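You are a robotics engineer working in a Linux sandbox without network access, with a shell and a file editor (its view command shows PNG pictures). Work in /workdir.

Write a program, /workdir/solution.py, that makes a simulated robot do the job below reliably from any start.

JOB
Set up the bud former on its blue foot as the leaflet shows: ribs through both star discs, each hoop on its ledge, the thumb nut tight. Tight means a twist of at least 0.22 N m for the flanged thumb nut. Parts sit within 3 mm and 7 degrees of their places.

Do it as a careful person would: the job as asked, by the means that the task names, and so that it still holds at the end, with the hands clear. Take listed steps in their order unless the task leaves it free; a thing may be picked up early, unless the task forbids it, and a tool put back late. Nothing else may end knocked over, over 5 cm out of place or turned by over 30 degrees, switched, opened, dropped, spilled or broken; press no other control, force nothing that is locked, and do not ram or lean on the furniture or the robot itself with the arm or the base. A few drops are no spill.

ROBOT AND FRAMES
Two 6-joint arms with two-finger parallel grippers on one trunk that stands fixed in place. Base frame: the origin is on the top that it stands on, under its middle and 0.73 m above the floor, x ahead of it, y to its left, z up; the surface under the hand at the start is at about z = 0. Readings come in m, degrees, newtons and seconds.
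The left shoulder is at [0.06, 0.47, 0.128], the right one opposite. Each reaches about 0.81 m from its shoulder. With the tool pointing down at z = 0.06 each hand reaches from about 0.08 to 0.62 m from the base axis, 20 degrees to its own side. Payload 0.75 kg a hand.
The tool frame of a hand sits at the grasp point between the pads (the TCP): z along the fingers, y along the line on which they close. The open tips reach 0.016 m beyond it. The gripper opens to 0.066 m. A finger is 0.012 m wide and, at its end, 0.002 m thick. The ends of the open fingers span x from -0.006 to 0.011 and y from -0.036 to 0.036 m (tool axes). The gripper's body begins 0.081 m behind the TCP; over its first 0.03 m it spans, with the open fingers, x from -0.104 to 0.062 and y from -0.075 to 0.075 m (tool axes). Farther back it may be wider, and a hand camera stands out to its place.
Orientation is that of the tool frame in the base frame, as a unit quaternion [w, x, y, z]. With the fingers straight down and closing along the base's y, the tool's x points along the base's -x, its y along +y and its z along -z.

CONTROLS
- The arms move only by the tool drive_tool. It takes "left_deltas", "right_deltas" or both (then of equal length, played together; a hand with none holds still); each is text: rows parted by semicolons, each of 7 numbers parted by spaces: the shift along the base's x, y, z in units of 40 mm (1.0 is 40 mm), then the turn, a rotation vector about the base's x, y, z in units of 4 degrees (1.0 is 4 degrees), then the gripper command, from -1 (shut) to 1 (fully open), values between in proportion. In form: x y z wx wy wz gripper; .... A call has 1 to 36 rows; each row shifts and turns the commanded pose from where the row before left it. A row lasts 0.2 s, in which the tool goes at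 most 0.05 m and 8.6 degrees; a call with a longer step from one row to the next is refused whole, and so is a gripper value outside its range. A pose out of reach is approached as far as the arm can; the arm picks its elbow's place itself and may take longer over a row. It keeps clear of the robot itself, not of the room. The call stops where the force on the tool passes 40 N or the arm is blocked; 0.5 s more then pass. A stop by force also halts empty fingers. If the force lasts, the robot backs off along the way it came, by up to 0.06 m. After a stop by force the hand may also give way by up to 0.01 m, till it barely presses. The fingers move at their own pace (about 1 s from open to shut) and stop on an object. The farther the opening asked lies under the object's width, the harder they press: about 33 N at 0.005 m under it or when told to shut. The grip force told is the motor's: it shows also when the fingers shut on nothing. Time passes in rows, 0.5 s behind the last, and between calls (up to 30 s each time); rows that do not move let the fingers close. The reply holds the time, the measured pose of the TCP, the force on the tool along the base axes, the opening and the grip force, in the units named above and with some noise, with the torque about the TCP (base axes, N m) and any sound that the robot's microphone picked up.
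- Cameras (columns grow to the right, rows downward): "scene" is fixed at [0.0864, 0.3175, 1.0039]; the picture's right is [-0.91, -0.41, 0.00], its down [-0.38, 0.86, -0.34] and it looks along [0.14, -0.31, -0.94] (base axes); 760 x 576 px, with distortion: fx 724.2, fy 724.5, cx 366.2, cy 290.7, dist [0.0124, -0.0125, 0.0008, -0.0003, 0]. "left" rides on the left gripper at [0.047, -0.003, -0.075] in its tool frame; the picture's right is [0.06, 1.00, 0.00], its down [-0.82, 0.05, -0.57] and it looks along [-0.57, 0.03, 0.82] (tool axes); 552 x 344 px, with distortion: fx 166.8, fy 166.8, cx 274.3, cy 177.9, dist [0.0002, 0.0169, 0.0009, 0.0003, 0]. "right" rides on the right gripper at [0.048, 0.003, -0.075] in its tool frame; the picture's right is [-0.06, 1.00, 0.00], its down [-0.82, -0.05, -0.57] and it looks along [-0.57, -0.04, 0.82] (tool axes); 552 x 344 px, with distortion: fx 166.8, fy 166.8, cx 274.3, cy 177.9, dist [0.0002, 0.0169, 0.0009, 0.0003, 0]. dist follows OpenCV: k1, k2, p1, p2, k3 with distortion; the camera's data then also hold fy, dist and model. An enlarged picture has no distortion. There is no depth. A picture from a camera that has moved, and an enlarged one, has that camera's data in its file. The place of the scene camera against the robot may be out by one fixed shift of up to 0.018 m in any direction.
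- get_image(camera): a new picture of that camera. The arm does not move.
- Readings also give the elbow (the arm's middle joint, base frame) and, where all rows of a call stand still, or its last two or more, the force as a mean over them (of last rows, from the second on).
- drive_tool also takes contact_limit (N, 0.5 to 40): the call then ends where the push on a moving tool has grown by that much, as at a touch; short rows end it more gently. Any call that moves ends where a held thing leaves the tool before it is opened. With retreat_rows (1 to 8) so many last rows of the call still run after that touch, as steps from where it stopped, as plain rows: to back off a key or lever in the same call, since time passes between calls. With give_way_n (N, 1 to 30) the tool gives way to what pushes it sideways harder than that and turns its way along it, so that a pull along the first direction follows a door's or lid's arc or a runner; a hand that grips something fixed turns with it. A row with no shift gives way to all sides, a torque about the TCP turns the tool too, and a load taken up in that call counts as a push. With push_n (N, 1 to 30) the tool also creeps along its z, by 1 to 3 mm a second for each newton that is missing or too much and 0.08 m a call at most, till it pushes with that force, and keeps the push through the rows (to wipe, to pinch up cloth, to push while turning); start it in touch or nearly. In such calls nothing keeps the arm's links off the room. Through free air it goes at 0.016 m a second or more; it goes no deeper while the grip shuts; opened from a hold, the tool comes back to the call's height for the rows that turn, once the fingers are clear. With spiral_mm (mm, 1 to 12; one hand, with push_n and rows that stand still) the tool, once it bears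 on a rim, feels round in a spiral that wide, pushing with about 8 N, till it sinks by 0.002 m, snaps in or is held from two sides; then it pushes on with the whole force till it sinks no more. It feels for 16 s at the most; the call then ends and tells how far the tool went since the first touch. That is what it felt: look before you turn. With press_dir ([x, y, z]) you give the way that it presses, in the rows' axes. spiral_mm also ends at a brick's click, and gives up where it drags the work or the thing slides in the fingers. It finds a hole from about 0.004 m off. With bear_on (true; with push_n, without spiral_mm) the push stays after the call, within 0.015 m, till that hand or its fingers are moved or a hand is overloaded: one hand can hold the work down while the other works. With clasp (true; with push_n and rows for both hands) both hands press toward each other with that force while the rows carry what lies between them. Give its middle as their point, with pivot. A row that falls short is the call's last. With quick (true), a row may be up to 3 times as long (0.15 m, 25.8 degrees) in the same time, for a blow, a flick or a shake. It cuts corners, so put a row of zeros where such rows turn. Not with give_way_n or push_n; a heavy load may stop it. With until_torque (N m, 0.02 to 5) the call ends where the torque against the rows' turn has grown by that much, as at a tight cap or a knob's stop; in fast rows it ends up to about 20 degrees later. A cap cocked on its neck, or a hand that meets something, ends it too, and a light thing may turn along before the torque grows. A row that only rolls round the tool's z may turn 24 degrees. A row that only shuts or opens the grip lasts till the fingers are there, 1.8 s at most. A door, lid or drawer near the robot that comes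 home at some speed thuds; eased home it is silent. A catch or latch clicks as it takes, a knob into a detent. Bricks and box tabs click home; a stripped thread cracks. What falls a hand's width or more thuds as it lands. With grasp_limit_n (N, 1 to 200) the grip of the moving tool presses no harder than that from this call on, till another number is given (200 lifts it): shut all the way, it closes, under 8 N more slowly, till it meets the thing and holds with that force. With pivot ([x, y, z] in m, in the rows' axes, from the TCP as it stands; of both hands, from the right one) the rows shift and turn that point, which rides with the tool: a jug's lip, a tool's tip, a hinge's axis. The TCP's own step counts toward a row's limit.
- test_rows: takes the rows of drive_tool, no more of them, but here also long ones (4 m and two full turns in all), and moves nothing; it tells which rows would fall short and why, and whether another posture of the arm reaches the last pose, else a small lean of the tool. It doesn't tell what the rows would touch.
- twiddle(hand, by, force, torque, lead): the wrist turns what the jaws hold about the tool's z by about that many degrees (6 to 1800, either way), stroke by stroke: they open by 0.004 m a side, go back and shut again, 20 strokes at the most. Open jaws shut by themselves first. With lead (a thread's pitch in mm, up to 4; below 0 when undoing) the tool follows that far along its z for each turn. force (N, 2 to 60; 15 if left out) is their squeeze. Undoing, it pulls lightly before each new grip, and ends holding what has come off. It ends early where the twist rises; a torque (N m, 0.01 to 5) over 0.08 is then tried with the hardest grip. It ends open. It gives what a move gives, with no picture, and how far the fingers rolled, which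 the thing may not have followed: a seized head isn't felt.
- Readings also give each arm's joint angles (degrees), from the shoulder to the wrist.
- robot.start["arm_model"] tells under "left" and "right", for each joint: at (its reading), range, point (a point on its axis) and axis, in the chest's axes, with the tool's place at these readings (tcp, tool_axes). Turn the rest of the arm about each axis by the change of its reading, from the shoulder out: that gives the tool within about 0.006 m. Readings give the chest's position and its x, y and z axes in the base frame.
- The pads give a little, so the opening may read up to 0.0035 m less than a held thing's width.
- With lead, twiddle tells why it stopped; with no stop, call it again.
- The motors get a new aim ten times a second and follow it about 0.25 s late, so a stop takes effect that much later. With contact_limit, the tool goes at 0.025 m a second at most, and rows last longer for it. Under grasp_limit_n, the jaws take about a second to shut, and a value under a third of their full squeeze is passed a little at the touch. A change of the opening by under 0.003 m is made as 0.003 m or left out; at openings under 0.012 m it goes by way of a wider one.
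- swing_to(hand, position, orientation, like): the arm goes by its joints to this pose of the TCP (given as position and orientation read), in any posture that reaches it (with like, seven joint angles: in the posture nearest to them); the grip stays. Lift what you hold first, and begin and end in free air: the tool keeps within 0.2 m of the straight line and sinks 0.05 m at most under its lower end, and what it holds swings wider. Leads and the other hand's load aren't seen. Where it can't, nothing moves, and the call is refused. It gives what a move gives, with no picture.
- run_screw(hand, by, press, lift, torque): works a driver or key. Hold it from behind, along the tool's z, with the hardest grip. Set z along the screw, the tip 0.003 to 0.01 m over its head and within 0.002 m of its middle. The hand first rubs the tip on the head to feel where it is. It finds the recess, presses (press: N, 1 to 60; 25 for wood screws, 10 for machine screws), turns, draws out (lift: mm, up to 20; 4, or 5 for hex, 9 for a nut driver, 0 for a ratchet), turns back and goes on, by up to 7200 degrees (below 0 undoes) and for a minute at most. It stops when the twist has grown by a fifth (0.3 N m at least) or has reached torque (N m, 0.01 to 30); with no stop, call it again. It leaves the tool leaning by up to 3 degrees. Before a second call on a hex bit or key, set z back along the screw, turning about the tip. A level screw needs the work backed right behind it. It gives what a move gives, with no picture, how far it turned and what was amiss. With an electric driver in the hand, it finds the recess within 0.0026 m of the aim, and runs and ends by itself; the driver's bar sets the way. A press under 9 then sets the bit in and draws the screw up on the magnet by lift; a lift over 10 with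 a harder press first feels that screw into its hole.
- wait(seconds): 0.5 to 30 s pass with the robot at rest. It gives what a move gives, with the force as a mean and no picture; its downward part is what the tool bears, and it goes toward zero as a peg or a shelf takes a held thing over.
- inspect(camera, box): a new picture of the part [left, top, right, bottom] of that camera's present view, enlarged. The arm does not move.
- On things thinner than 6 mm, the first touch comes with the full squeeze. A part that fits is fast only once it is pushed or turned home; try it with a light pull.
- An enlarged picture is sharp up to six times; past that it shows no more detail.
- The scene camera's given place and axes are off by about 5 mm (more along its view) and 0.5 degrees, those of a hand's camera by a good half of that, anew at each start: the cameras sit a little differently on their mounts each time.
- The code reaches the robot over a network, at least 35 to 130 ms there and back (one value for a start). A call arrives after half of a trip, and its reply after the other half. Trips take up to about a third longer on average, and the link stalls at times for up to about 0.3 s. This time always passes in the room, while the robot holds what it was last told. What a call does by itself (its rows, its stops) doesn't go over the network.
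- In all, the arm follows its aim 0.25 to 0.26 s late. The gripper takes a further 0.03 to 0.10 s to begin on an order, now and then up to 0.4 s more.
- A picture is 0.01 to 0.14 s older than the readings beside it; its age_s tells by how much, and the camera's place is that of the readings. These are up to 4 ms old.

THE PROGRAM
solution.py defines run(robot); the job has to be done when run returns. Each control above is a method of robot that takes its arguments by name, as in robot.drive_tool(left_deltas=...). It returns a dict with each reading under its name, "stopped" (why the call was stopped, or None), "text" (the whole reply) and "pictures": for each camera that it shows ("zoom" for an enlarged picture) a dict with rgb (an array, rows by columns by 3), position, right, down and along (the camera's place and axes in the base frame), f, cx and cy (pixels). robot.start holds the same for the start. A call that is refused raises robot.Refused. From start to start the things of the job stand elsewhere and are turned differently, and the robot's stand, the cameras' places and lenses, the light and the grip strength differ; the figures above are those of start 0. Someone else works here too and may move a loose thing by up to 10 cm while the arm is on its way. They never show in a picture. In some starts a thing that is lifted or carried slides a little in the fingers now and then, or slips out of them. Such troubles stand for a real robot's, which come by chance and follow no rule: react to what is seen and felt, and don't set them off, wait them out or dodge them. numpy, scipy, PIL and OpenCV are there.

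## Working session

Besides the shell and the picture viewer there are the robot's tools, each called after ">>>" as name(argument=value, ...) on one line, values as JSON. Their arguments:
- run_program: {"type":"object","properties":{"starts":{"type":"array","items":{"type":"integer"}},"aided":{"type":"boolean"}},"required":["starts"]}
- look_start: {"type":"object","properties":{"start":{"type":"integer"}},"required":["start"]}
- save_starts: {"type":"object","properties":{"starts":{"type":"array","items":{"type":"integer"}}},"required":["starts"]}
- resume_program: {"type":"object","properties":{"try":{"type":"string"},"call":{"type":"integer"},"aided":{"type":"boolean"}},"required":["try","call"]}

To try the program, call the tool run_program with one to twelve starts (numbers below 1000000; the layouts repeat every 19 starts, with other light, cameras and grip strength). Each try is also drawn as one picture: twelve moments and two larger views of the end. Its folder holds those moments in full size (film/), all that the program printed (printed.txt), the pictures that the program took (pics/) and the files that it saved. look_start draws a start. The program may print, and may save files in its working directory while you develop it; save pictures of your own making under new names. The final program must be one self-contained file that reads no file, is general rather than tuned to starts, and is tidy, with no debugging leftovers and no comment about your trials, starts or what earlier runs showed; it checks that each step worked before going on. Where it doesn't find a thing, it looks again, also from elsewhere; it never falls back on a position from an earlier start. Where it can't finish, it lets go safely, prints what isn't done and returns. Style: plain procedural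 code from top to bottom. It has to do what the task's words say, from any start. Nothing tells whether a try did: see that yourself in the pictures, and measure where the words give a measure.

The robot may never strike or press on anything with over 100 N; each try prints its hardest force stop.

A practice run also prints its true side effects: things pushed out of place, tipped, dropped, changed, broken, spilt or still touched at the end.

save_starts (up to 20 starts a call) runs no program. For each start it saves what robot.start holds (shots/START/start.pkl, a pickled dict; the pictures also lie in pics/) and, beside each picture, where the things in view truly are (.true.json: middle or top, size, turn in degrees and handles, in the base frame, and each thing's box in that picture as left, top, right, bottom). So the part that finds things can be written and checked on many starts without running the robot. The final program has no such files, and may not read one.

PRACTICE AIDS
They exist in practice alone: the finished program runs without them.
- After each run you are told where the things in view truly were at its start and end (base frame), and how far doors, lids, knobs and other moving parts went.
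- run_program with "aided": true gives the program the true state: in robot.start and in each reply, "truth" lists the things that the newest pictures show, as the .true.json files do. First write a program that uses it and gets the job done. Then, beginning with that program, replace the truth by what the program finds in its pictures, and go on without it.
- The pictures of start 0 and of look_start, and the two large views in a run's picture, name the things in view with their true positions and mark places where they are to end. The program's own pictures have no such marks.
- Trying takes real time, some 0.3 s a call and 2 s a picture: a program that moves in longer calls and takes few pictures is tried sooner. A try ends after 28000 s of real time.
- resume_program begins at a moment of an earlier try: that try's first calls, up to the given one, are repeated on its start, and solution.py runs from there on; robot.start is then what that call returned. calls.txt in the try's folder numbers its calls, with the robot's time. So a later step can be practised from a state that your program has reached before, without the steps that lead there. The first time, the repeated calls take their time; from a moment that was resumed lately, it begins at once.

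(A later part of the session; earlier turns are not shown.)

```bash
cd /workdir && cat src/d_arm.py src/e_move.py src/f_look.py
```

```text
# ---------------------------------------------------------------- the arms' geometry

# Joints: the waist's azimuth, the upper arm's lean, the elbow's bend, and the wrist's roll, pitch and twist.
LOWEST = np.array([-125, -40, 8, -150, 16, -163])
HIGHEST = np.array([125, 78, 152, 150, 122, 163])
FRICTION = np.array([0.19, 0.67, 0.3, 0.2, 0.27, 0.25])
SAG = np.array([0, -0.95, -0.45, -0.4, -0.15, 0])
AIM_DOUBT = np.diag(np.square([8, 8, 10, 1.5, 1.5, 1.5]))
ROW_GRAIN = np.array([0.1, 0.1, 0.1, 0.01, 0.01, 0.01])
FULL_OPENING = 66.0
FINGERTIPS = np.array([2.5, 0, 16])


def finger_shape(side):
    cuts = [prism(np.array([(x0, y0), (x1, y0), (x1, y1), (x0, y1)]) * (1, side), z, z)
            for x0, x1, y0, y1, z in ((-2.6, 7.6, 0, 1.7, 16), (-19.5, 16.4, 4.8, 21.8, -29.4), (-31, 31, 7, 30, -48), (-31, 31, 9, 31, -81))]
    return shape([np.vstack(cuts[:2]), np.vstack(cuts[1:])], 3)


FINGERS = {side: finger_shape(side) for side in (1, -1)}
GRIPPER = shape([block(-36, 36, -79, 79, -138, -77), block(-112, 66, -31, 31, -145, -72), block(-48, 48, -48, 48, -235, -135)], 4)
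FOREARM = shape([block(-50, 50, -50, 50, -330, 30)], 8)

state = {}
arms = {}
things = {}
fixtures = {}
chance = np.random.default_rng(0)


def make_arm(model, chest):
    """An arm's size, and its calibration: joint offsets, the camera's offset on its mount, and the joints' sag."""
    point, tcp = np.array(model["point"]) * 1000, np.array(model["tcp"]) * 1000
    return dict(shoulder=point[1] + np.array(chest) * 1000, upper=norm(point[3] - point[1]), fore=norm(point[5] - point[3]),
                hand=norm(tcp - point[5]), cal=np.zeros(16), tips=[], doubt=AIM_DOUBT,
                grip=1.0, load=None, hold=SAME, width=FULL_OPENING)


def links(arm, q):
    """Poses of the forearm at the wrist and of the tool."""
    elbow = pose(arm["shoulder"], (0, 0, q[0])) @ pose(turn=(0, q[1], 0)) @ pose((0, 0, arm["upper"]), (0, q[2], 0))
    wrist = elbow @ pose((0, 0, arm["fore"]), (0, 0, q[3]))
    return wrist, wrist @ pose(turn=(0, q[4], 0)) @ pose((0, 0, arm["hand"]), (0, 0, q[5]))


def joints_for(arm, T):
    """Elbow-up joint angles that put the tool at T; the arm is stretched where T is out of reach."""
    d = T[:3, 3] - arm["hand"] * T[:3, 2] - arm["shoulder"]
    a, b = arm["upper"], arm["fore"]
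    c = min(max(norm(d), 50), a + b - 1e-3)
    bend = np.degrees(np.arccos((c * c - a * a - b * b) / (2 * a * b)))
    lean = np.degrees(np.arccos(unit(d)[2]) - np.arccos((a * a + c * c - b * b) / (2 * a * c)))
    W = (spin(azimuth(d)) @ pose(turn=(0, lean + bend, 0)))[:3, :3].T @ T[:3, :3]
    return np.array([azimuth(d), lean, bend, azimuth(W[:, 2]), tilt_of(W), azimuth(W[2] * (-1, 1, 0))])


def leverage(q):
    """How hard the arm's weight pulls on each joint, as a share of the most that it can."""
    lean, fore, roll, pitch = np.radians([q[1], q[1] + q[2], q[3], q[4]])
    return np.array([0, np.sin(lean), np.sin(fore), -np.sin(fore) * np.sin(roll) * np.sin(pitch),
                     np.sin(fore) * np.cos(roll) * np.cos(pitch) + np.cos(fore) * np.sin(pitch), 0])


def joint_errors(cal, q):
    """How far the joints truly are from what their motors read: a fixed offset and a sag under weight."""
    return cal[:6] + np.r_[0, cal[12:], 0] * leverage(q)


def tool_at(arm, q):
    """Where the tool truly is when the motors read q."""
    return links(arm, q + joint_errors(arm["cal"], q))[1]


def joints_to(arm, T):
    """What the motors must read for the tool to be truly at T."""
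    q = joints_for(arm, T)
    return q - joint_errors(arm["cal"], q - arm["cal"][:6])


def eased(arm, T, slack):
    """The pose T; where the arm would be near full stretch, tipped toward the shoulder by up to the slack."""
    reach = T[:3, 3] - arm["hand"] * T[:3, 2] - arm["shoulder"]
    axis, excess = np.cross(T[:3, 2], unit(reach)), norm(reach) + 3 * (1 + slack) - arm["upper"] - arm["fore"]
    return nudged(T, np.r_[0, 0, 0, unit(axis) * min(slack, np.degrees(excess / arm["hand"] / norm(axis)))]) if excess > 0 else T


def backed(arm, T, far):
    """The tool drawn back from the pose T."""
    return eased(arm, T @ pose(-far * Z), far / 10)


def strain(arm, q):
    """How awkward a posture is; endless beyond the joints' ranges or with the elbow out to the side of the table."""
    spare = np.minimum(q - LOWEST, HIGHEST - q)
    sideways = arm["upper"] * np.sin(np.radians(q[1] - 11)) * np.sin(np.radians(q[0])) * np.sign(arm["shoulder"][1])
    if spare.min() < -2.5 * bool(arm["load"]) or sideways > 60 + 10 * bool(arm["load"]):
        return np.inf
    return np.exp(-spare / 12).sum() + 32 * np.exp(-spare[2] / 6) + (q[3] / 120) ** 2


def hand_solids(tool, opening):
    return [(body, tool @ pose((0, side * opening / 2, 0))) for side, body in FINGERS.items()] + [(GRIPPER, tool)]


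def solids(arm, q, opening):
    wrist, tool = links(arm, q + joint_errors(arm["cal"], q))
    return hand_solids(tool, opening) + [(FOREARM, wrist)]


# ---------------------------------------------------------------- moving the arms

class Trouble(Exception):
    """A step did not come out as it should."""


def other(hand):
    return "right" if hand == "left" else "left"


def read_pose(hand):
    w, x, y, z = state["readings"][hand + "_orientation"]
    return pose(np.array(state["readings"][hand + "_position"]) * 1000, Rotation.from_quat([x, y, z, w]).as_rotvec(degrees=True))


def joints_now(hand):
    return joints_for(arms[hand], read_pose(hand))


def tool_pose(hand):
    return tool_at(arms[hand], joints_now(hand))


def opening_now(hand):
    return state["readings"][hand + "_grip_width"] * 1000


def play(hand, steps, **options):
    """Drive the hand by the steps, one row each."""
    arm = arms[hand]
    for first in range(0, len(steps), 36):
        rows = ["%.5f %.5f %.5f %.5f %.5f %.5f %.3f" % (*s[:3] / 40, *s[3:] / 4, arm["grip"]) for s in steps[first:first + 36]]
        reply = state["robot"].drive_tool(**{hand + "_deltas": "; ".join(rows)}, **options)
        state["readings"].update(reply)
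        if reply["stopped"]:
            forget_aim(hand)
            raise Trouble(f"the {hand} hand was stopped: {reply['stopped']}")


def drive(hand, path, **options):
    """Command the motors through the joint angles of the path, in steps as fine as the rows can be."""
    arm, steps = arms[hand], []
    if min(q[2] for q in path) < min(6, joints_now(hand)[2] - 2):
        raise Trouble(f"the {hand} arm does not reach that far")
    for q in path:
        T = links(arm, q)[1]
        whole = gap(arm["aim"], T)
        for left in range(int(max(norm(whole[:3]) / 45, norm(whole[3:]) / 8)) + 1, 0, -1):
            steps.append(np.round(gap(arm["aim"], T) / left / ROW_GRAIN) * ROW_GRAIN)
            arm["aim"] = nudged(arm["aim"], steps[-1])
    play(hand, steps, **options)


def lag(q, way):
    """How far each motor trails its command in a posture while it turns that way, by weight and by friction."""
    load = leverage(q)
    sag = SAG * (load + (0, 0.85 * load[2], 0, 0, 0, 0))
    return sag + way * FRICTION * (1 + 0.55 * np.abs(sag))


def forget_aim(hand):
    """Where the command is not known, take it that the arm rests just behind it."""
    q = joints_now(hand)
    arms[hand].update(aim=links(arms[hand], q + lag(q, 0))[1], doubt=AIM_DOUBT)


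def correct_aim(hand, goal, moved):
    """After a move in free air, what the moving joints missed tells where the command really is."""
    arm, q = arms[hand], joints_now(hand)
    miss, T = (q - goal)[moved], links(arm, q)[1]
    H = np.transpose([10 * (joints_for(arm, pose(d[:3]) @ T @ pose(turn=d[3:])) - q) for d in np.eye(6) / 10])[moved]
    P = arm["doubt"] + 0.001 * AIM_DOUBT
    gain = P @ H.T @ np.linalg.inv(H @ P @ H.T + (0.04 + max(np.abs(miss).max() - 1, 0) ** 2) * np.eye(len(H)))
    fix = gain @ miss
    arm.update(aim=pose(fix[:3]) @ arm["aim"] @ pose(turn=fix[3:]), doubt=P - gain @ H @ P)


def follow(hand, path, free=True):
    """Follow the path and come to rest at its end. Each joint is led by as much as it trails its command."""
    ways, before = np.clip(np.diff(path, axis=0) / 0.025, -1, 1), joints_now(hand)
    rows = [q + lag(q, way) for q, way in zip(path[1:], ways)]
    drive(hand, rows + [rows[-1]] * 2 + [path[-1] + lag(path[-1], 0)])
    moved = (np.abs(ways[-4:].mean(0)) == 1) & (np.abs(joints_now(hand) - before) > 0.5)
    if free and moved.any():
        correct_aim(hand, path[-1], moved)


def line(hand, A, B, pace):
    step = gap(A, B)
    count = int(max(norm(step[:3]) / pace, norm(step[3:]) / 3)) + 1
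    return [joints_to(arms[hand], eased(arms[hand], nudged(A, step * k / count), 1.5)) for k in range(count + 1)]


def glide(hand, T, pace=6, free=True):
    """Move the tool straight to T by pace millimetres a row."""
    follow(hand, line(hand, tool_pose(hand), T, pace), free)


def land(hand, T, within, back, point=(0, 0, 0)):
    """Glide to T. The joints stick in short moves, so after a miss at the given point of the tool, go back and return."""
    for tries_left in range(5, -1, -1):
        glide(hand, T, 3)
        miss = apply(inv(T) @ tool_pose(hand), point) - point
        log("land", miss, gap(T, tool_pose(hand))[3:])
        if (np.abs(miss) < within).all() or not tries_left:
            return
        glide(hand, back, 4, False)


def set_jaws(hand, opening):
    arms[hand]["grip"] = np.clip(2 * opening / FULL_OPENING - 1, -1, 1)
    play(hand, [np.zeros(6)])


def body_of(name):
    return KINDS[things[name]["kind"]]["body"]


def part_pose(hand):
    return tool_pose(hand) @ arms[hand]["hold"]


def on_foot(T):
    return things["foot"]["T"] @ T


def bodies(without=()):
    """Shape and pose of each part whose place is known, those in a hand included."""
    for hand, arm in arms.items():
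        if arm["load"]:
            things[arm["load"]]["T"] = part_pose(hand)
    for thing in things.values():
        if thing["seat"] is not None:
            thing["T"] = on_foot(thing["seat"])
    return [(body_of(name), t["T"]) for name, t in things.items() if t["T"] is not None and name not in without]


def obstacles(hand, without=(), other_hand=True):
    """Points on all that the hand must not touch."""
    solid = [*bodies([*without, arms[hand]["load"]]), *fixtures.values()]
    if other_hand:
        solid += solids(arms[other(hand)], joints_now(other(hand)), opening_now(other(hand)))
    return np.vstack([apply(T, body["skin"]) for body, T in solid])


def room(hand, q, cloud):
    """The clearance of the hand and its load in a posture."""
    arm = arms[hand]
    load = [(KINDS[things[arm["load"]]["kind"]]["carried"], tool_at(arm, q) @ arm["hold"])] if arm["load"] else []
    return clearance(load + solids(arm, q, opening_now(hand)), cloud)


def spaced(arm, stops, pace):
    """Joint angles through the stops, about pace millimetres apart at the hand."""
    path = [stops[0]]
    for a, b in zip(stops, stops[1:]):
        places = [tool_at(arm, q) for q in np.linspace(a, b, 5)]
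        steps = np.array([gap(A, B) for A, B in zip(places, places[1:])])
        length = max(norm(steps[:, :3]).sum(), 4 * norm(steps[:, 3:]).sum(), 4 * np.abs(b - a).max())
        path += list(np.linspace(a, b, int(length / pace) + 2)[1:])
    return path


def raised(arm, q, shift):
    """A posture with the hand shifted as far as the arm reaches."""
    T = pose(shift) @ tool_at(arm, q)
    wrist = T[:3, 3] - arm["hand"] * T[:3, 2] - arm["shoulder"]
    high = joints_to(arm, pose(unit(wrist) * min(0, 590 - norm(wrist))) @ T)
    high[5] = q[5] + wrap(high[5] - q[5])
    return np.clip(high, LOWEST + 1, HIGHEST - 1)


def route(hand, goal):
    """Postures on a way to the goal that keeps clear of everything. Branches grow from both ends, upward at first."""
    arm, start, cloud = arms[hand], joints_now(hand), obstacles(hand)
    ends = [(room(hand, q, cloud), tool_at(arm, q)) for q in (start, goal)]

    def clear(q, margin):
        away = [(space, gap(T, tool_at(arm, q))) for space, T in ends]
        needed = min(margin, *[space - 1.5 + 0.12 * max(norm(d[:3]) + norm(d[3:]) - 20, 0) for space, d in away])
        return (strain(arm, np.clip(q, LOWEST, HIGHEST)) < np.inf or np.abs(q - start).max() < 8) and room(hand, q, cloud) >= needed

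    def joined(a, b, margin):
        return all(clear(q, margin) for q in chance.permutation(spaced(arm, [a, b], 12)))

    for margin in (20, 12, 7):
        trees = [[start]], [[goal]]
        for k in range(240):
            tree, branch = trees[k % 2], trees[k % 2][0]
            if k < 12:
                q = raised(arm, branch[0], (0, 0, (0, 30, 60, 100, 150, 200)[k // 2]))
            else:
                branch = tree[chance.integers(len(tree))]
                twisted = branch[-1] + chance.normal(0, (0, 0, 0, 8, 8, 15)) * (k // 2 % 3)
                q = raised(arm, twisted, chance.uniform((-70, -70, 0), (70, 70, 110)))
            if joined(branch[-1], q, margin):
                tree.append(branch + [q] * (k > 1))
                for far in sorted(trees[1 - k % 2], key=lambda b: norm(b[-1] - q))[:7]:
                    if joined(q, far[-1], margin):
                        return (tree[-1] + far[::-1])[::-1 if k % 2 else 1]
    raise Trouble(f"no free way for the {hand} hand")


def travel(hand, goal):
    """Go to a posture by a free way, slowly at its two ends."""
    path = spaced(arms[hand], route(hand, goal), 7)
    picked, k = [], 0
    while k < len(path) - 1:
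        picked.append(path[k])
        k += min(4, 1 + min(k, len(path) - k - 1) // 5)
    follow(hand, picked + [goal])
    if np.abs(joints_now(hand) - goal).max() > 1.5:
        forget_aim(hand)


def park(hand):
    """Bring the hand to rest high above its own side of the table."""
    arm = arms[hand]
    goal = joints_to(arm, pose(arm["shoulder"] + (290, 0, 120), (0, 165, 0)))
    if np.abs(goal - joints_now(hand)).max() > 5:
        travel(hand, goal)


# ---------------------------------------------------------------- cameras and calibration

def eye_pose(arm, q, cal):
    return links(arm, q + joint_errors(cal, q))[1] @ pose(cal[6:9], cal[9:12]) @ arm["mount"]


def picture(camera, points, margin=0):
    """A new view, enlarged to the points and a margin of millimetres round them."""
    whole = dict(state["lenses"][camera])
    if camera in arms:
        whole["T"] = eye_pose(arms[camera], joints_now(camera), arms[camera]["cal"])
    size = np.array(whole["rgb"].shape[1::-1])
    points = np.vstack([np.array(points) + margin * s * whole["T"][:3, k] for s in (-1, 1) for k in (0, 1)])
    uv = np.clip(project(whole, points), 0, size)
    span = np.round(size * np.clip((np.ptp(uv, axis=0) / size).max(), 1 / 6, 1))
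    corner = np.clip(np.round((uv.min(0) + uv.max(0) - span) / 2), 0, size - span)
    state["readings"].update(state["robot"].inspect(camera=camera, box=[int(v) for v in [*corner, *corner + span]]))
    view = dict(make_view(state["readings"]["pictures"]["zoom"]), T=whole["T"])
    view["fingers"] = [b for hand in arms for b in solids(arms[hand], joints_now(hand), opening_now(hand))[:2 if hand == camera else 4]]
    if camera in arms:
        view.update(q=joints_now(camera), T=eye_pose(arms[camera], joints_now(camera), arms[camera]["cal"]))
    return view


def sight_fingers(hand):
    """Note where the camera sees the point between its own fingertips."""
    arm, T = arms[hand], tool_pose(hand)
    view = dict(picture(hand, apply(T, block(-15, 15, -45, 45, -10, 18))), fingers=())
    parts = [(body, pose((0, side * (opening_now(hand) + 1) / 2, 0))) for side, body in FINGERS.items()]
    T, share, _ = match(view, parts, [T], 40, (3, 3, 3, 0.3, 0.3, 0.3))
    log("tips", share, apply(inv(tool_pose(hand)) @ T, FINGERTIPS) - FINGERTIPS)
    if share > 0.75:
        arm["tips"].append(apply(arm["mount"] @ inv(view["T"]) @ T, FINGERTIPS))


def calibrate(hand, view, T, cov):
    """Add a sighting of the foot, and fit both arms' calibration and the foot's place to all sightings so far."""
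    cov = cov + np.diag(np.square([0.3, 0.3, 0.3, 0.08, 0.08, 0.08]))
    state["sightings"].append((hand, view["q"], inv(view["T"]) @ T, np.linalg.cholesky(np.linalg.inv(cov)).T))
    spread = np.tile([3, 1, 1, 4, 3, 3, 3, 3, 3, 0.3, 0.3, 0.3, 0.4, 0.4, 0.4, 0.6], 2)
    F = things["foot"]["T"]

    def misses(x):
        foot, cal = pose((x[32], x[33], 0), (0, 0, x[34])), dict(zip(arms, (x[:16], x[16:32])))
        each = [weight @ gap(foot, eye_pose(arms[h], q, cal[h]) @ seen) for h, q, seen, weight in state["sightings"]]
        each += [2 * (apply(pose(cal[h][6:9], cal[h][9:12]), tips) - FINGERTIPS) for h in arms for tips in arms[h]["tips"]]
        return np.concatenate([x[:32] / spread, (x[32:34] - F[:2, 3]) / 100] + [m / (1 + m @ m / 25) ** 0.25 for m in each])

    x = least_squares(misses, np.r_[arms["left"]["cal"], arms["right"]["cal"], F[:2, 3], azimuth(F[:3, 0])], max_nfev=8).x
    arms["left"]["cal"], arms["right"]["cal"], things["foot"]["T"] = x[:16], x[16:32], pose((x[32], x[33], 0), (0, 0, x[34]))
    view["T"] = eye_pose(arms[hand], view["q"], arms[hand]["cal"])
    log("cal", hand, len(state["sightings"]), x[32:], gap(things["foot"]["T"], view["T"] @ state["sightings"][-1][2]), arms[hand]["cal"])


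def gazing(arm, target, distance, turn, tilt, roll=0):
    """The tool's pose whose camera looks at the target: turned from the arm's own side, tilted from above, and rolled."""
    gaze = spin(azimuth(target - arm["shoulder"]) + turn) @ pose(turn=(0, 180 - tilt, 0)) @ spin(roll)
    return pose(target) @ gaze @ pose((0, 0, -distance), (0, 10, 0)) @ pose(-arm["mount"][:3, 3])


def vantage(hand, target, distance, turn=0, tilt=40, roll=0):
    """A free posture whose camera looks at the target about as asked."""
    arm, cloud, options = arms[hand], obstacles(hand), []
    for far, a, b in product((1, 1.15, 1.3), range(-60, 61, 20), (-20, -10, 0, 10, 20, 30)):
        q = joints_to(arm, gazing(arm, target, far * distance, turn + a, tilt + b, roll))
        options.append((strain(arm, q) + 8 * (far - 1) + abs(a) / 30 + abs(b) / 15, q))
    for cost, q in sorted(options, key=cheapness):
        if cost < np.inf and room(hand, q, cloud) > 25:
            return q
    raise Trouble(f"the {hand} hand finds no place to look from")


def table_grid(spacing):
    """Places on that part of the table where the parts of the kit may lie."""
    back = fixtures["leaflet"][1][0, 3]
    return np.array([(x, y, 0) for x in np.arange(spacing / 2, back + 40, spacing) for y in np.arange(spacing / 2 - 320, 520, spacing)])


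def sight_foot_roughly(hand):
    """The first sighting, while the hand's true direction is unknown: the foot is the large blue patch."""
    F = things["foot"]["T"]
    view = picture(hand, [F[:3, 3]], 170)
    red, green, blue = cv2.GaussianBlur(view["rgb"], (0, 0), 2).astype(np.float32).transpose(2, 0, 1)
    mask = ((blue > 1.25 * red + 5) & (blue > green)).astype(np.float32)
    places = table_grid(6)
    plate = np.array([(x, y, PLATE_TOP) for r in (30, 50, 68) for x, y in circle(r, 12)])
    cover = sample(mask, project(view, places[:, None] + plate)).mean(1)
    place = places[cover >= 0.9 * cover.max()].mean(0)
    poses = [pose(place + far * unit(place - view["T"][:3, 3]), (0, 0, azimuth(F[:3, 0]) + a))
             for far in (-30, -15, 0, 15, 30) for a in range(-20, 21, 5)]
    T, share, _ = match(view, [(body_of("foot"), SAME)], poses, 25, (20, 20, 20, 5, 5, 5), keep=6)
    if not state["sightings"] and cover.max() > 0.3:
        things["foot"]["T"] = pose(place, (0, 0, azimuth(T[:3, 0])))
    return view, T, share


def calibrate_hand(hand):
    """Look at the foot from several sides, since the readings are off by some degrees. Returns the views."""
    foot, views = [(body_of("foot"), SAME)], []
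    set_jaws(hand, FULL_OPENING)
    for turn, tilt, roll in 2 * [(0, 30, 0), (45, 40, 0), (45, 40, 45), (0, 60, 0), (-45, 40, -45), (-45, 40, 0), (0, 30, 60), (0, 30, -60)]:
        F = things["foot"]["T"]
        travel(hand, vantage(hand, F[:3, 3] + 50 * Z, 290 if views else 400, turn, tilt, roll))
        sight_fingers(hand)
        if views:
            view = picture(hand, [F[:3, 3] + 10 * Z, F[:3, 3] + 110 * Z], 80)
            T, share, _ = match(view, foot, [F @ spin(a) for a in (-4, -2, 0, 2, 4)], 60, (12, 12, 12, 3, 3, 3), keep=5)
        else:
            view, T, share = sight_foot_roughly(hand)
        keep("cal", view, share=share, T=T)
        if share > 0.5:
            calibrate(hand, view, *fit([view], foot, T, (20, 20, 20, 5, 5, 5), (), (3, 2, 2))[::2])
            views.append(view)
        if len(views) == 7:
            return views
    raise Trouble(f"the {hand} camera does not find the foot")
```

```bash
cd /workdir && cat src/g_find.py
```

```text
# ---------------------------------------------------------------- finding the parts

MAP_PIXEL = 1.25
ASLANT = (6, 6, 10, 12, 12, 6)


def missing(names):
    return [name for name in names if things[name]["T"] is None]


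def pending(kind):
    return [name for name, thing in things.items() if thing["kind"] == kind and thing["seat"] is None]


def racked():
    return [name for name in RIBS if not things[name]["touched"]]


def socket(name):
    """The pose of a rib that stands upright in its place in the rack."""
    return things["rack"]["T"] @ pose(RIBS.index(name) * RACK_PITCH * Y)


def about_tab(T, turn, lift=0):
    return T @ pose(TAB + lift * Z, turn) @ pose(-TAB)


def leanings(T):
    """A rib may lean any way in its socket."""
    return [about_tab(T, (a, b, 0)) for a, b in product((0, -5, 5), (0, -5, 5))]


def lose(name):
    """The part is not where it was thought to be."""
    things[name].update(last=[things[name]["T"]], T=None, seat=None)


def find_leaflet(view):
    poses = [pose((540, y, 0), (0, 0, a)) for y in (-100, 0, 100) for a in range(-12, 13, 2)]
    T, share, _ = match(view, [(LEAFLET, SAME)], poses, 70, (50, 60, 3, 0.5, 0.5, 6))
    log("leaflet", T[:3, 3], share)
    return pose(-10 * X) @ levelled(T) if share > 0.4 else None


def top_view(views, middle, half, level, dark):
    """The views laid flat on a level with their edges averaged. For a dark part, darkness and its outline count too."""
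    size = (2 * half + 1, 2 * half + 1)
    top = dict(T=pose(middle + (level + 5000) * Z, (180, 0, 0)), rgb=np.zeros(size, np.uint8), f=5000 / MAP_PIXEL, centre=half, dist=None)
    total, count = np.zeros((9, *size), np.float32), np.full(size, 0.3, np.float32)
    for view in views:
        free = np.full(view["rgb"].shape[:2], 255, np.uint8)
        for (body, T), part in product(view["fingers"][:2], (slice(0, 16), slice(16, 32))):
            cv2.fillConvexPoly(free, cv2.convexHull(project(view, apply(T, body["corners"][part])).astype(np.int32)), 0)
        square = prism(circle(100, 4), level, level)[:4] + view["T"][:3, 3] * (1, 1, 0)
        flatten = cv2.getPerspectiveTransform(*[project(v, square).astype(np.float32) for v in (view, top)])
        free = cv2.erode(cv2.warpPerspective(free, flatten, size), np.ones((15, 15), np.uint8))
        x, y, w, h = cv2.boundingRect(free)
        if w and h:
            crop = np.s_[y:y + h, x:x + w]
            flat = cv2.warpPerspective(cv2.GaussianBlur(view["rgb"], (0, 0), 0.8), flatten, size)[crop]
            red, seen = flat[..., 0], free[crop] > 0
            for layer, values in zip(total, [*edge_maps(slopes_of(flat), 1.2), red < 0.8 * np.median(red[seen])]):
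                layer[crop] += values * seen
            count[crop] += seen
    total /= count
    for layer, values in zip(total, edge_maps(slopes_of(200 + 52 * total[8] ** 2), 1.2) if dark else ()):
        layer += 2 * values
    return dict(top, maps=total[:8]), cv2.blur(total[8], (11, 11)) if dark else np.ones(size)


def taken(points):
    """Which of the points lie within something known, behind the robot or behind the leaflet."""
    solid = [(KINDS[t["kind"]]["hull"], t["T"]) for t in things.values() if t["T"] is not None and "hoop" not in t["kind"]]
    out = (points[..., 0] < 0) | (apply(inv(fixtures["leaflet"][1]), points)[..., 0] > 0)
    for body, T in [*solid, *fixtures.values()]:
        near = norm(points - apply(T, body["middle"])) < body["radius"]
        for planes in body["planes"]:
            out[near] |= (apply(inv(T), points[near]) @ planes[:, :3].T + planes[:, 3]).max(1) < 0
    return out


def candidates(kind, views, middle, reach):
    """Free places where the outline of a part at rest suits the views best."""
    body, pixels, found = KINDS[kind]["body"], int(reach / MAP_PIXEL), []
    u, v = np.meshgrid(*2 * [np.linspace(-reach, reach, pixels // 2)])
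    for level, rests in KINDS[kind]["rests"].items():
        top, darkness = top_view(views, middle, pixels + 64, level, "sleeve" in kind)
        free = ~taken(middle + np.dstack([u, -v, np.full(u.shape, apply(rests[0], body["middle"])[2])]))
        weight = darkness[64:-64, 64:-64] * cv2.resize(free.astype(np.float32), (2 * pixels + 1, 2 * pixels + 1))
        best = []
        for T in slide(top, [(body, SAME)], [pose(middle) @ R for R in rests], pixels, keep=60, most=120, weight=weight):
            if all(norm(apply(T, body["middle"]) - apply(B, body["middle"])) > 8 for B in best):
                best.append(T)
        found += best[:4]
    return found


def weigh(views, parts, T, spread):
    """Fit the parts to all views. They differ a little in their errors, so each one judges the result on its own."""
    T = fit(views, parts, T, spread, bodies(), (6, 4, 3, 2))[0]
    counts = [len(seen_edges(v, [(b, T @ P) for b, P in parts], [*bodies(), *v["fingers"]])[0]) for v in views]
    shares = [n * match(v, parts, [T], 9, (2, 2, 1, 0.2, 0.2, 0.2), bodies(), 1)[1] for v, n in zip(views, counts) if n]
    return T, sum(shares) / (sum(counts) + parts[0][0]["radius"])


def hung_candidates(name, views):
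    """Poses that suit the views for a hoop which hangs on the former, with one side on a ledge or on the ribs' tops."""
    perches = product(((0, 66, 85), (0, 56, 107), (0, 48, 125), (0, 39, 140), (0, 23, 158)), range(0, 360, 15), range(2, 70, 6))
    poses = [on_foot(spin(a) @ pose(perch, tilt * X) @ pose(-KINDS[name]["radius"] * Y)) for perch, a, tilt in perches]
    poses = [T for T in poses if apply(T, body_of(name)["corners"])[:, 2].min() > SOCKET_TOP]
    views = sorted(views, key=lambda view: norm(view["T"][:2, 3] - things["foot"]["T"][:2, 3]))[:3]
    return [T for view in views for T in slide(view, [(body_of(name), SAME)], poses, 8, bodies(), keep=4, most=120)]


def has_room(name, T):
    """Whether a part can be at T without passing through other things. A hoop cannot lie within the ribs."""
    skin = apply(T, body_of(name)["skin"])
    if name in HOOPS:
        return taken(skin + 3 * Z).mean() < 0.45 and clearance([(CAGE, things["foot"]["T"])], skin) > -9
    return taken(skin + 3 * Z).mean() < 0.15


def identify(names, views, middle, reach):
    """Give each of these parts the free place that the views bear out best. One that has fallen may lie aslant."""
    fits = []
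    for name in names:
        poses = candidates(things[name]["kind"], views, middle, reach)
        fits += [(name, *weigh(views, [(body_of(name), SAME)], T, (4, 4, 1, 1, 1, 6))) for T in poses]
        if things[name]["touched"]:
            for T in poses + things[name]["last"] + (hung_candidates(name, views) if name in HOOPS else []):
                for _ in range(2):
                    T = fit(views, [(body_of(name), SAME)], T, ASLANT, bodies(), (12, 9, 6))[0]
                T, share = weigh(views, [(body_of(name), SAME)], T, ASLANT)
                fits += [(name, T, share - 0.05)] if apply(T, body_of(name)["corners"])[:, 2].min() > -5 else []
    for name, T, share in sorted(fits, key=lambda f: -f[2]):
        log("cand", name, T[:3, 3], tilt_of(T), share)
        if things[name]["T"] is None and share > 0.6 and has_room(name, T):
            things[name]["T"] = squared(views, things[name]["kind"], T)


def in_socket(views, T):
    """How well the views show a rib in the socket at T, and how it stands there."""
    tried = []
    for P in leanings(T):
        tried.append((weigh(views, [(body_of(RIBS[0]), SAME)], P, (1, 1, 1, 0.7, 0.7, 0.3))[1], P))
        if tried[0][0] > 0.6:
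            break
    return max(tried, key=cheapness)


def identify_rack(views, middle, reach):
    """The rack looks much the same turned round or a place farther on; the ribs in it tell. A lost one may have fallen out."""
    slots = np.array([RIBS.index(name) for name in racked()])
    parts = [(body_of("rack"), SAME)] + [(body_of(RIBS[0]), pose(k * RACK_PITCH * Y)) for k in slots]
    poses = [T @ inv(RACK_MIDDLE) @ spin(a) @ RACK_MIDDLE for T in candidates("rack", views, middle, reach) for a in (0, 180)]
    fits = [fit(views, parts, T, (4, 4, 1, 0.3, 0.3, 2), bodies(), (6, 4, 3, 2)) for T in poses]
    T = max(fits, key=lambda f: f[1], default=[SAME])[0]
    shares, stands = zip(*[in_socket(views, T @ pose(k * RACK_PITCH * Y)) for k in range(-2, 10)])
    first = max(range(5), key=lambda k: np.take(shares, slots + k).sum())
    log("rack", np.array(shares), first, T[:3, 3], azimuth(T[:3, 1]))
    if np.take(shares, slots + first).max() > 0.6:
        things["rack"]["T"] = T @ pose((first - 2) * RACK_PITCH * Y)
        for k in slots:
            gone = shares[k + first] < 0.5 and things[RIBS[k]]["last"]
            things[RIBS[k]].update(dict(touched=True) if gone else dict(T=stands[k + first]))


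def refine_leaflet(views):
    parts, rough = [(LEAFLET, SAME)], fixtures["leaflet"][1]
    fits = [fit(views, parts, rough @ pose((x, y, 0)), (5, 10, 1, 0.5, 0.5, 2)) for x in range(-18, 37, 6) for y in (-12, 0, 12)]
    T, share = weigh(views, parts, max(fits, key=lambda f: f[1])[0], (5, 10, 1, 0.5, 0.5, 2))
    log("leaflet", rough[:3, 3], T[:3, 3], share)
    if share > 0.6:
        fixtures["leaflet"] = LEAFLET, T


def add_stand(name, first, second, pieces):
    """A stand that reaches from under one part to under another."""
    if name not in fixtures and not missing([first, second]):
        a, b = things[first]["T"][:3, 3], things[second]["T"][:3, 3]
        fixtures[name] = shape(pieces(norm(b - a)), 1), pose(a * (1, 1, 0), (0, 0, azimuth(b - a)))


def peg_board(length):
    return [block(-42, length + 42, -32, 32, 0, 12)] + [rod(5, 12, 32, 12) + k * length / 3 * X for k in (1, 2)]


def hoop_rails(length):
    return [block(-78, length + 68, y0, y1, 0, top) for y0, y1, top in ((-30, 30, 12), (-26, -17, 27.5), (17, 26, 27.5))]


def identify_all(views):
    middle, reach = np.array([290.0, 100.0, 0.0]), 420
    if missing(racked()):
        for name in ["rack", *racked()]:
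            things[name]["T"] = None
        identify_rack(views, middle, reach)
    for group in (("wide disc", "narrow disc", *HOOPS), ("short sleeve", "long sleeve", "nut", *missing(RIBS)[:1])):
        identify(missing(group), views, middle, reach)
        add_stand("board", "wide disc", "narrow disc", peg_board)
        add_stand("rails", "large hoop", "middle hoop", hoop_rails)


def survey_views(hand, places):
    views = []
    for place in places:
        try:
            travel(hand, vantage(hand, place, 380, 0, 10))
        except Trouble:
            continue
        views.append(picture(hand, [place], 150))
        keep("survey", views[-1])
    return views


def survey_places(hand, shift=0):
    """A round over the hand's half of the table."""
    rows = (-20, -200) if hand == "right" else (150, 350)
    return [np.array([x + shift, y + shift, 0.0]) for y, order in zip(rows, (1, -1)) for x in (130, 300, 450)[::order]]


def survey(mishaps):
    """Calibrate both hands on the foot, and find all the parts."""
    things["foot"]["T"], state["sightings"], views = pose((320, 0, 0) + 50 * bool(mishaps) * heading(120 * mishaps)), [], []
    fixtures["unseen"] = shape([block(40, 540, -330, 440, 0, 165)], 8), SAME
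    for hand in arms:
        park(hand)
    for hand in ("right", "left"):
        sightings = calibrate_hand(hand)
        views += [(hand, view) for view in survey_views(hand, survey_places(hand))]
        park(hand)
    for hand, view in views:
        view["T"] = eye_pose(arms[hand], view["q"], arms[hand]["cal"])
    views = [view for _, view in views]
    things["foot"]["T"] = squared(sightings, "foot", things["foot"]["T"])
    del fixtures["unseen"]
    refine_leaflet(views)
    identify_all(views)
    find_again([name for name in things if name != "rack"])


def nearest_hand(place):
    return min(arms, key=lambda hand: norm(place - arms[hand]["shoulder"]))


def find_again(names):
    """Look for those of the parts that are missing: round the place where each was last, then all over the table."""
    for name in missing(names):
        for T in things[name]["last"]:
            place = apply(T, body_of(name)["middle"]) * (1, 1, 0)
            hand = nearest_hand(place)
            park(other(hand))
            identify([name], survey_views(hand, [place + 70 * heading(a) for a in (0, 120, 240)]), place, 160)
    for shift in (50, -50):
        if missing(names):
            views = []
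            for hand in arms:
                park(other(hand))
                views += survey_views(hand, survey_places(hand, shift))
            identify_all(views)


def find_foot(hand):
    """The foot stands loose, so it may have been moved. Till a rib locks the discs, only the sockets tell its turn."""
    F = levelled(things["foot"]["T"])
    travel(hand, vantage(hand, F[:3, 3] + 50 * Z, 350, 0, 25))
    view = picture(hand, [F[:3, 3] + 10 * Z, F[:3, 3] + 110 * Z], 170)
    poses = [pose((x, y, 0)) @ F @ spin(a) for x, y, a in product((-80, 0, 80), (-80, 0, 80), range(-20, 21, 5))]
    T, share, _ = match(view, assembly(), poses, 50 * view["f"][0] / 350, (40, 40, 2, 0.4, 0.4, 5), keep=6)
    log("refoot", share, gap(F, T))
    keep("refoot", view, name="foot", T=T, share=share)
    if share > 0.5:
        things["foot"]["T"] = T
    if share > 0.5 and pending("rib") == RIBS:
        view, poses = picture(hand, [T[:3, 3] + 20 * Z], 70), [T @ spin(a) for a in range(-6, 7, 2)]
        things["foot"]["T"] = match(view, assembly()[:1], poses, 10, (2, 2, 2, 0.4, 0.4, 2), bodies(["foot"]), 6)[0]
        log("refoot2", gap(F, things["foot"]["T"]))
        keep("refoot2", view, name="foot", T=things["foot"]["T"], share=share)


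def start_up(robot):
    start = robot.start
    state.update(robot=robot, readings=dict(start), observer=None,
                 lenses={c: make_view(p) for c, p in start["pictures"].items()})
    for hand in ("left", "right"):
        arm = arms[hand] = make_arm(start["arm_model"][hand], start["chest position"])
        arm.update(aim=read_pose(hand), mount=inv(read_pose(hand)) @ state["lenses"][hand]["T"])
        fixtures[hand + " base"] = shape([rod(110, 0, 25), rod(70, 25, 170)], 6), pose(arm["shoulder"] * (1, 1, 0))
    for name in [*KINDS, *RIBS]:
        if name != "rib":
            things[name] = dict(kind="rib" if name.startswith("rib") else name, T=None, seat=None, last=[], touched=False)
    fixtures["mast"] = shape([rod(50, 0, 55), rod(40, 55, 110), apply(pose((0, 0, 90), (0, -19, 0)), rod(24, 0, 600))], 4), SAME
    fixtures["other work"] = shape([block(170, 700, -800, -330, 0, 110)], 8), SAME
    fixtures["other leaflet"] = LEAFLET, pose((470, -560, 0))
    leaflet = find_leaflet(state["lenses"]["scene"])
    fixtures["leaflet"] = LEAFLET, pose((470, 0, 0)) if leaflet is None else leaflet
```

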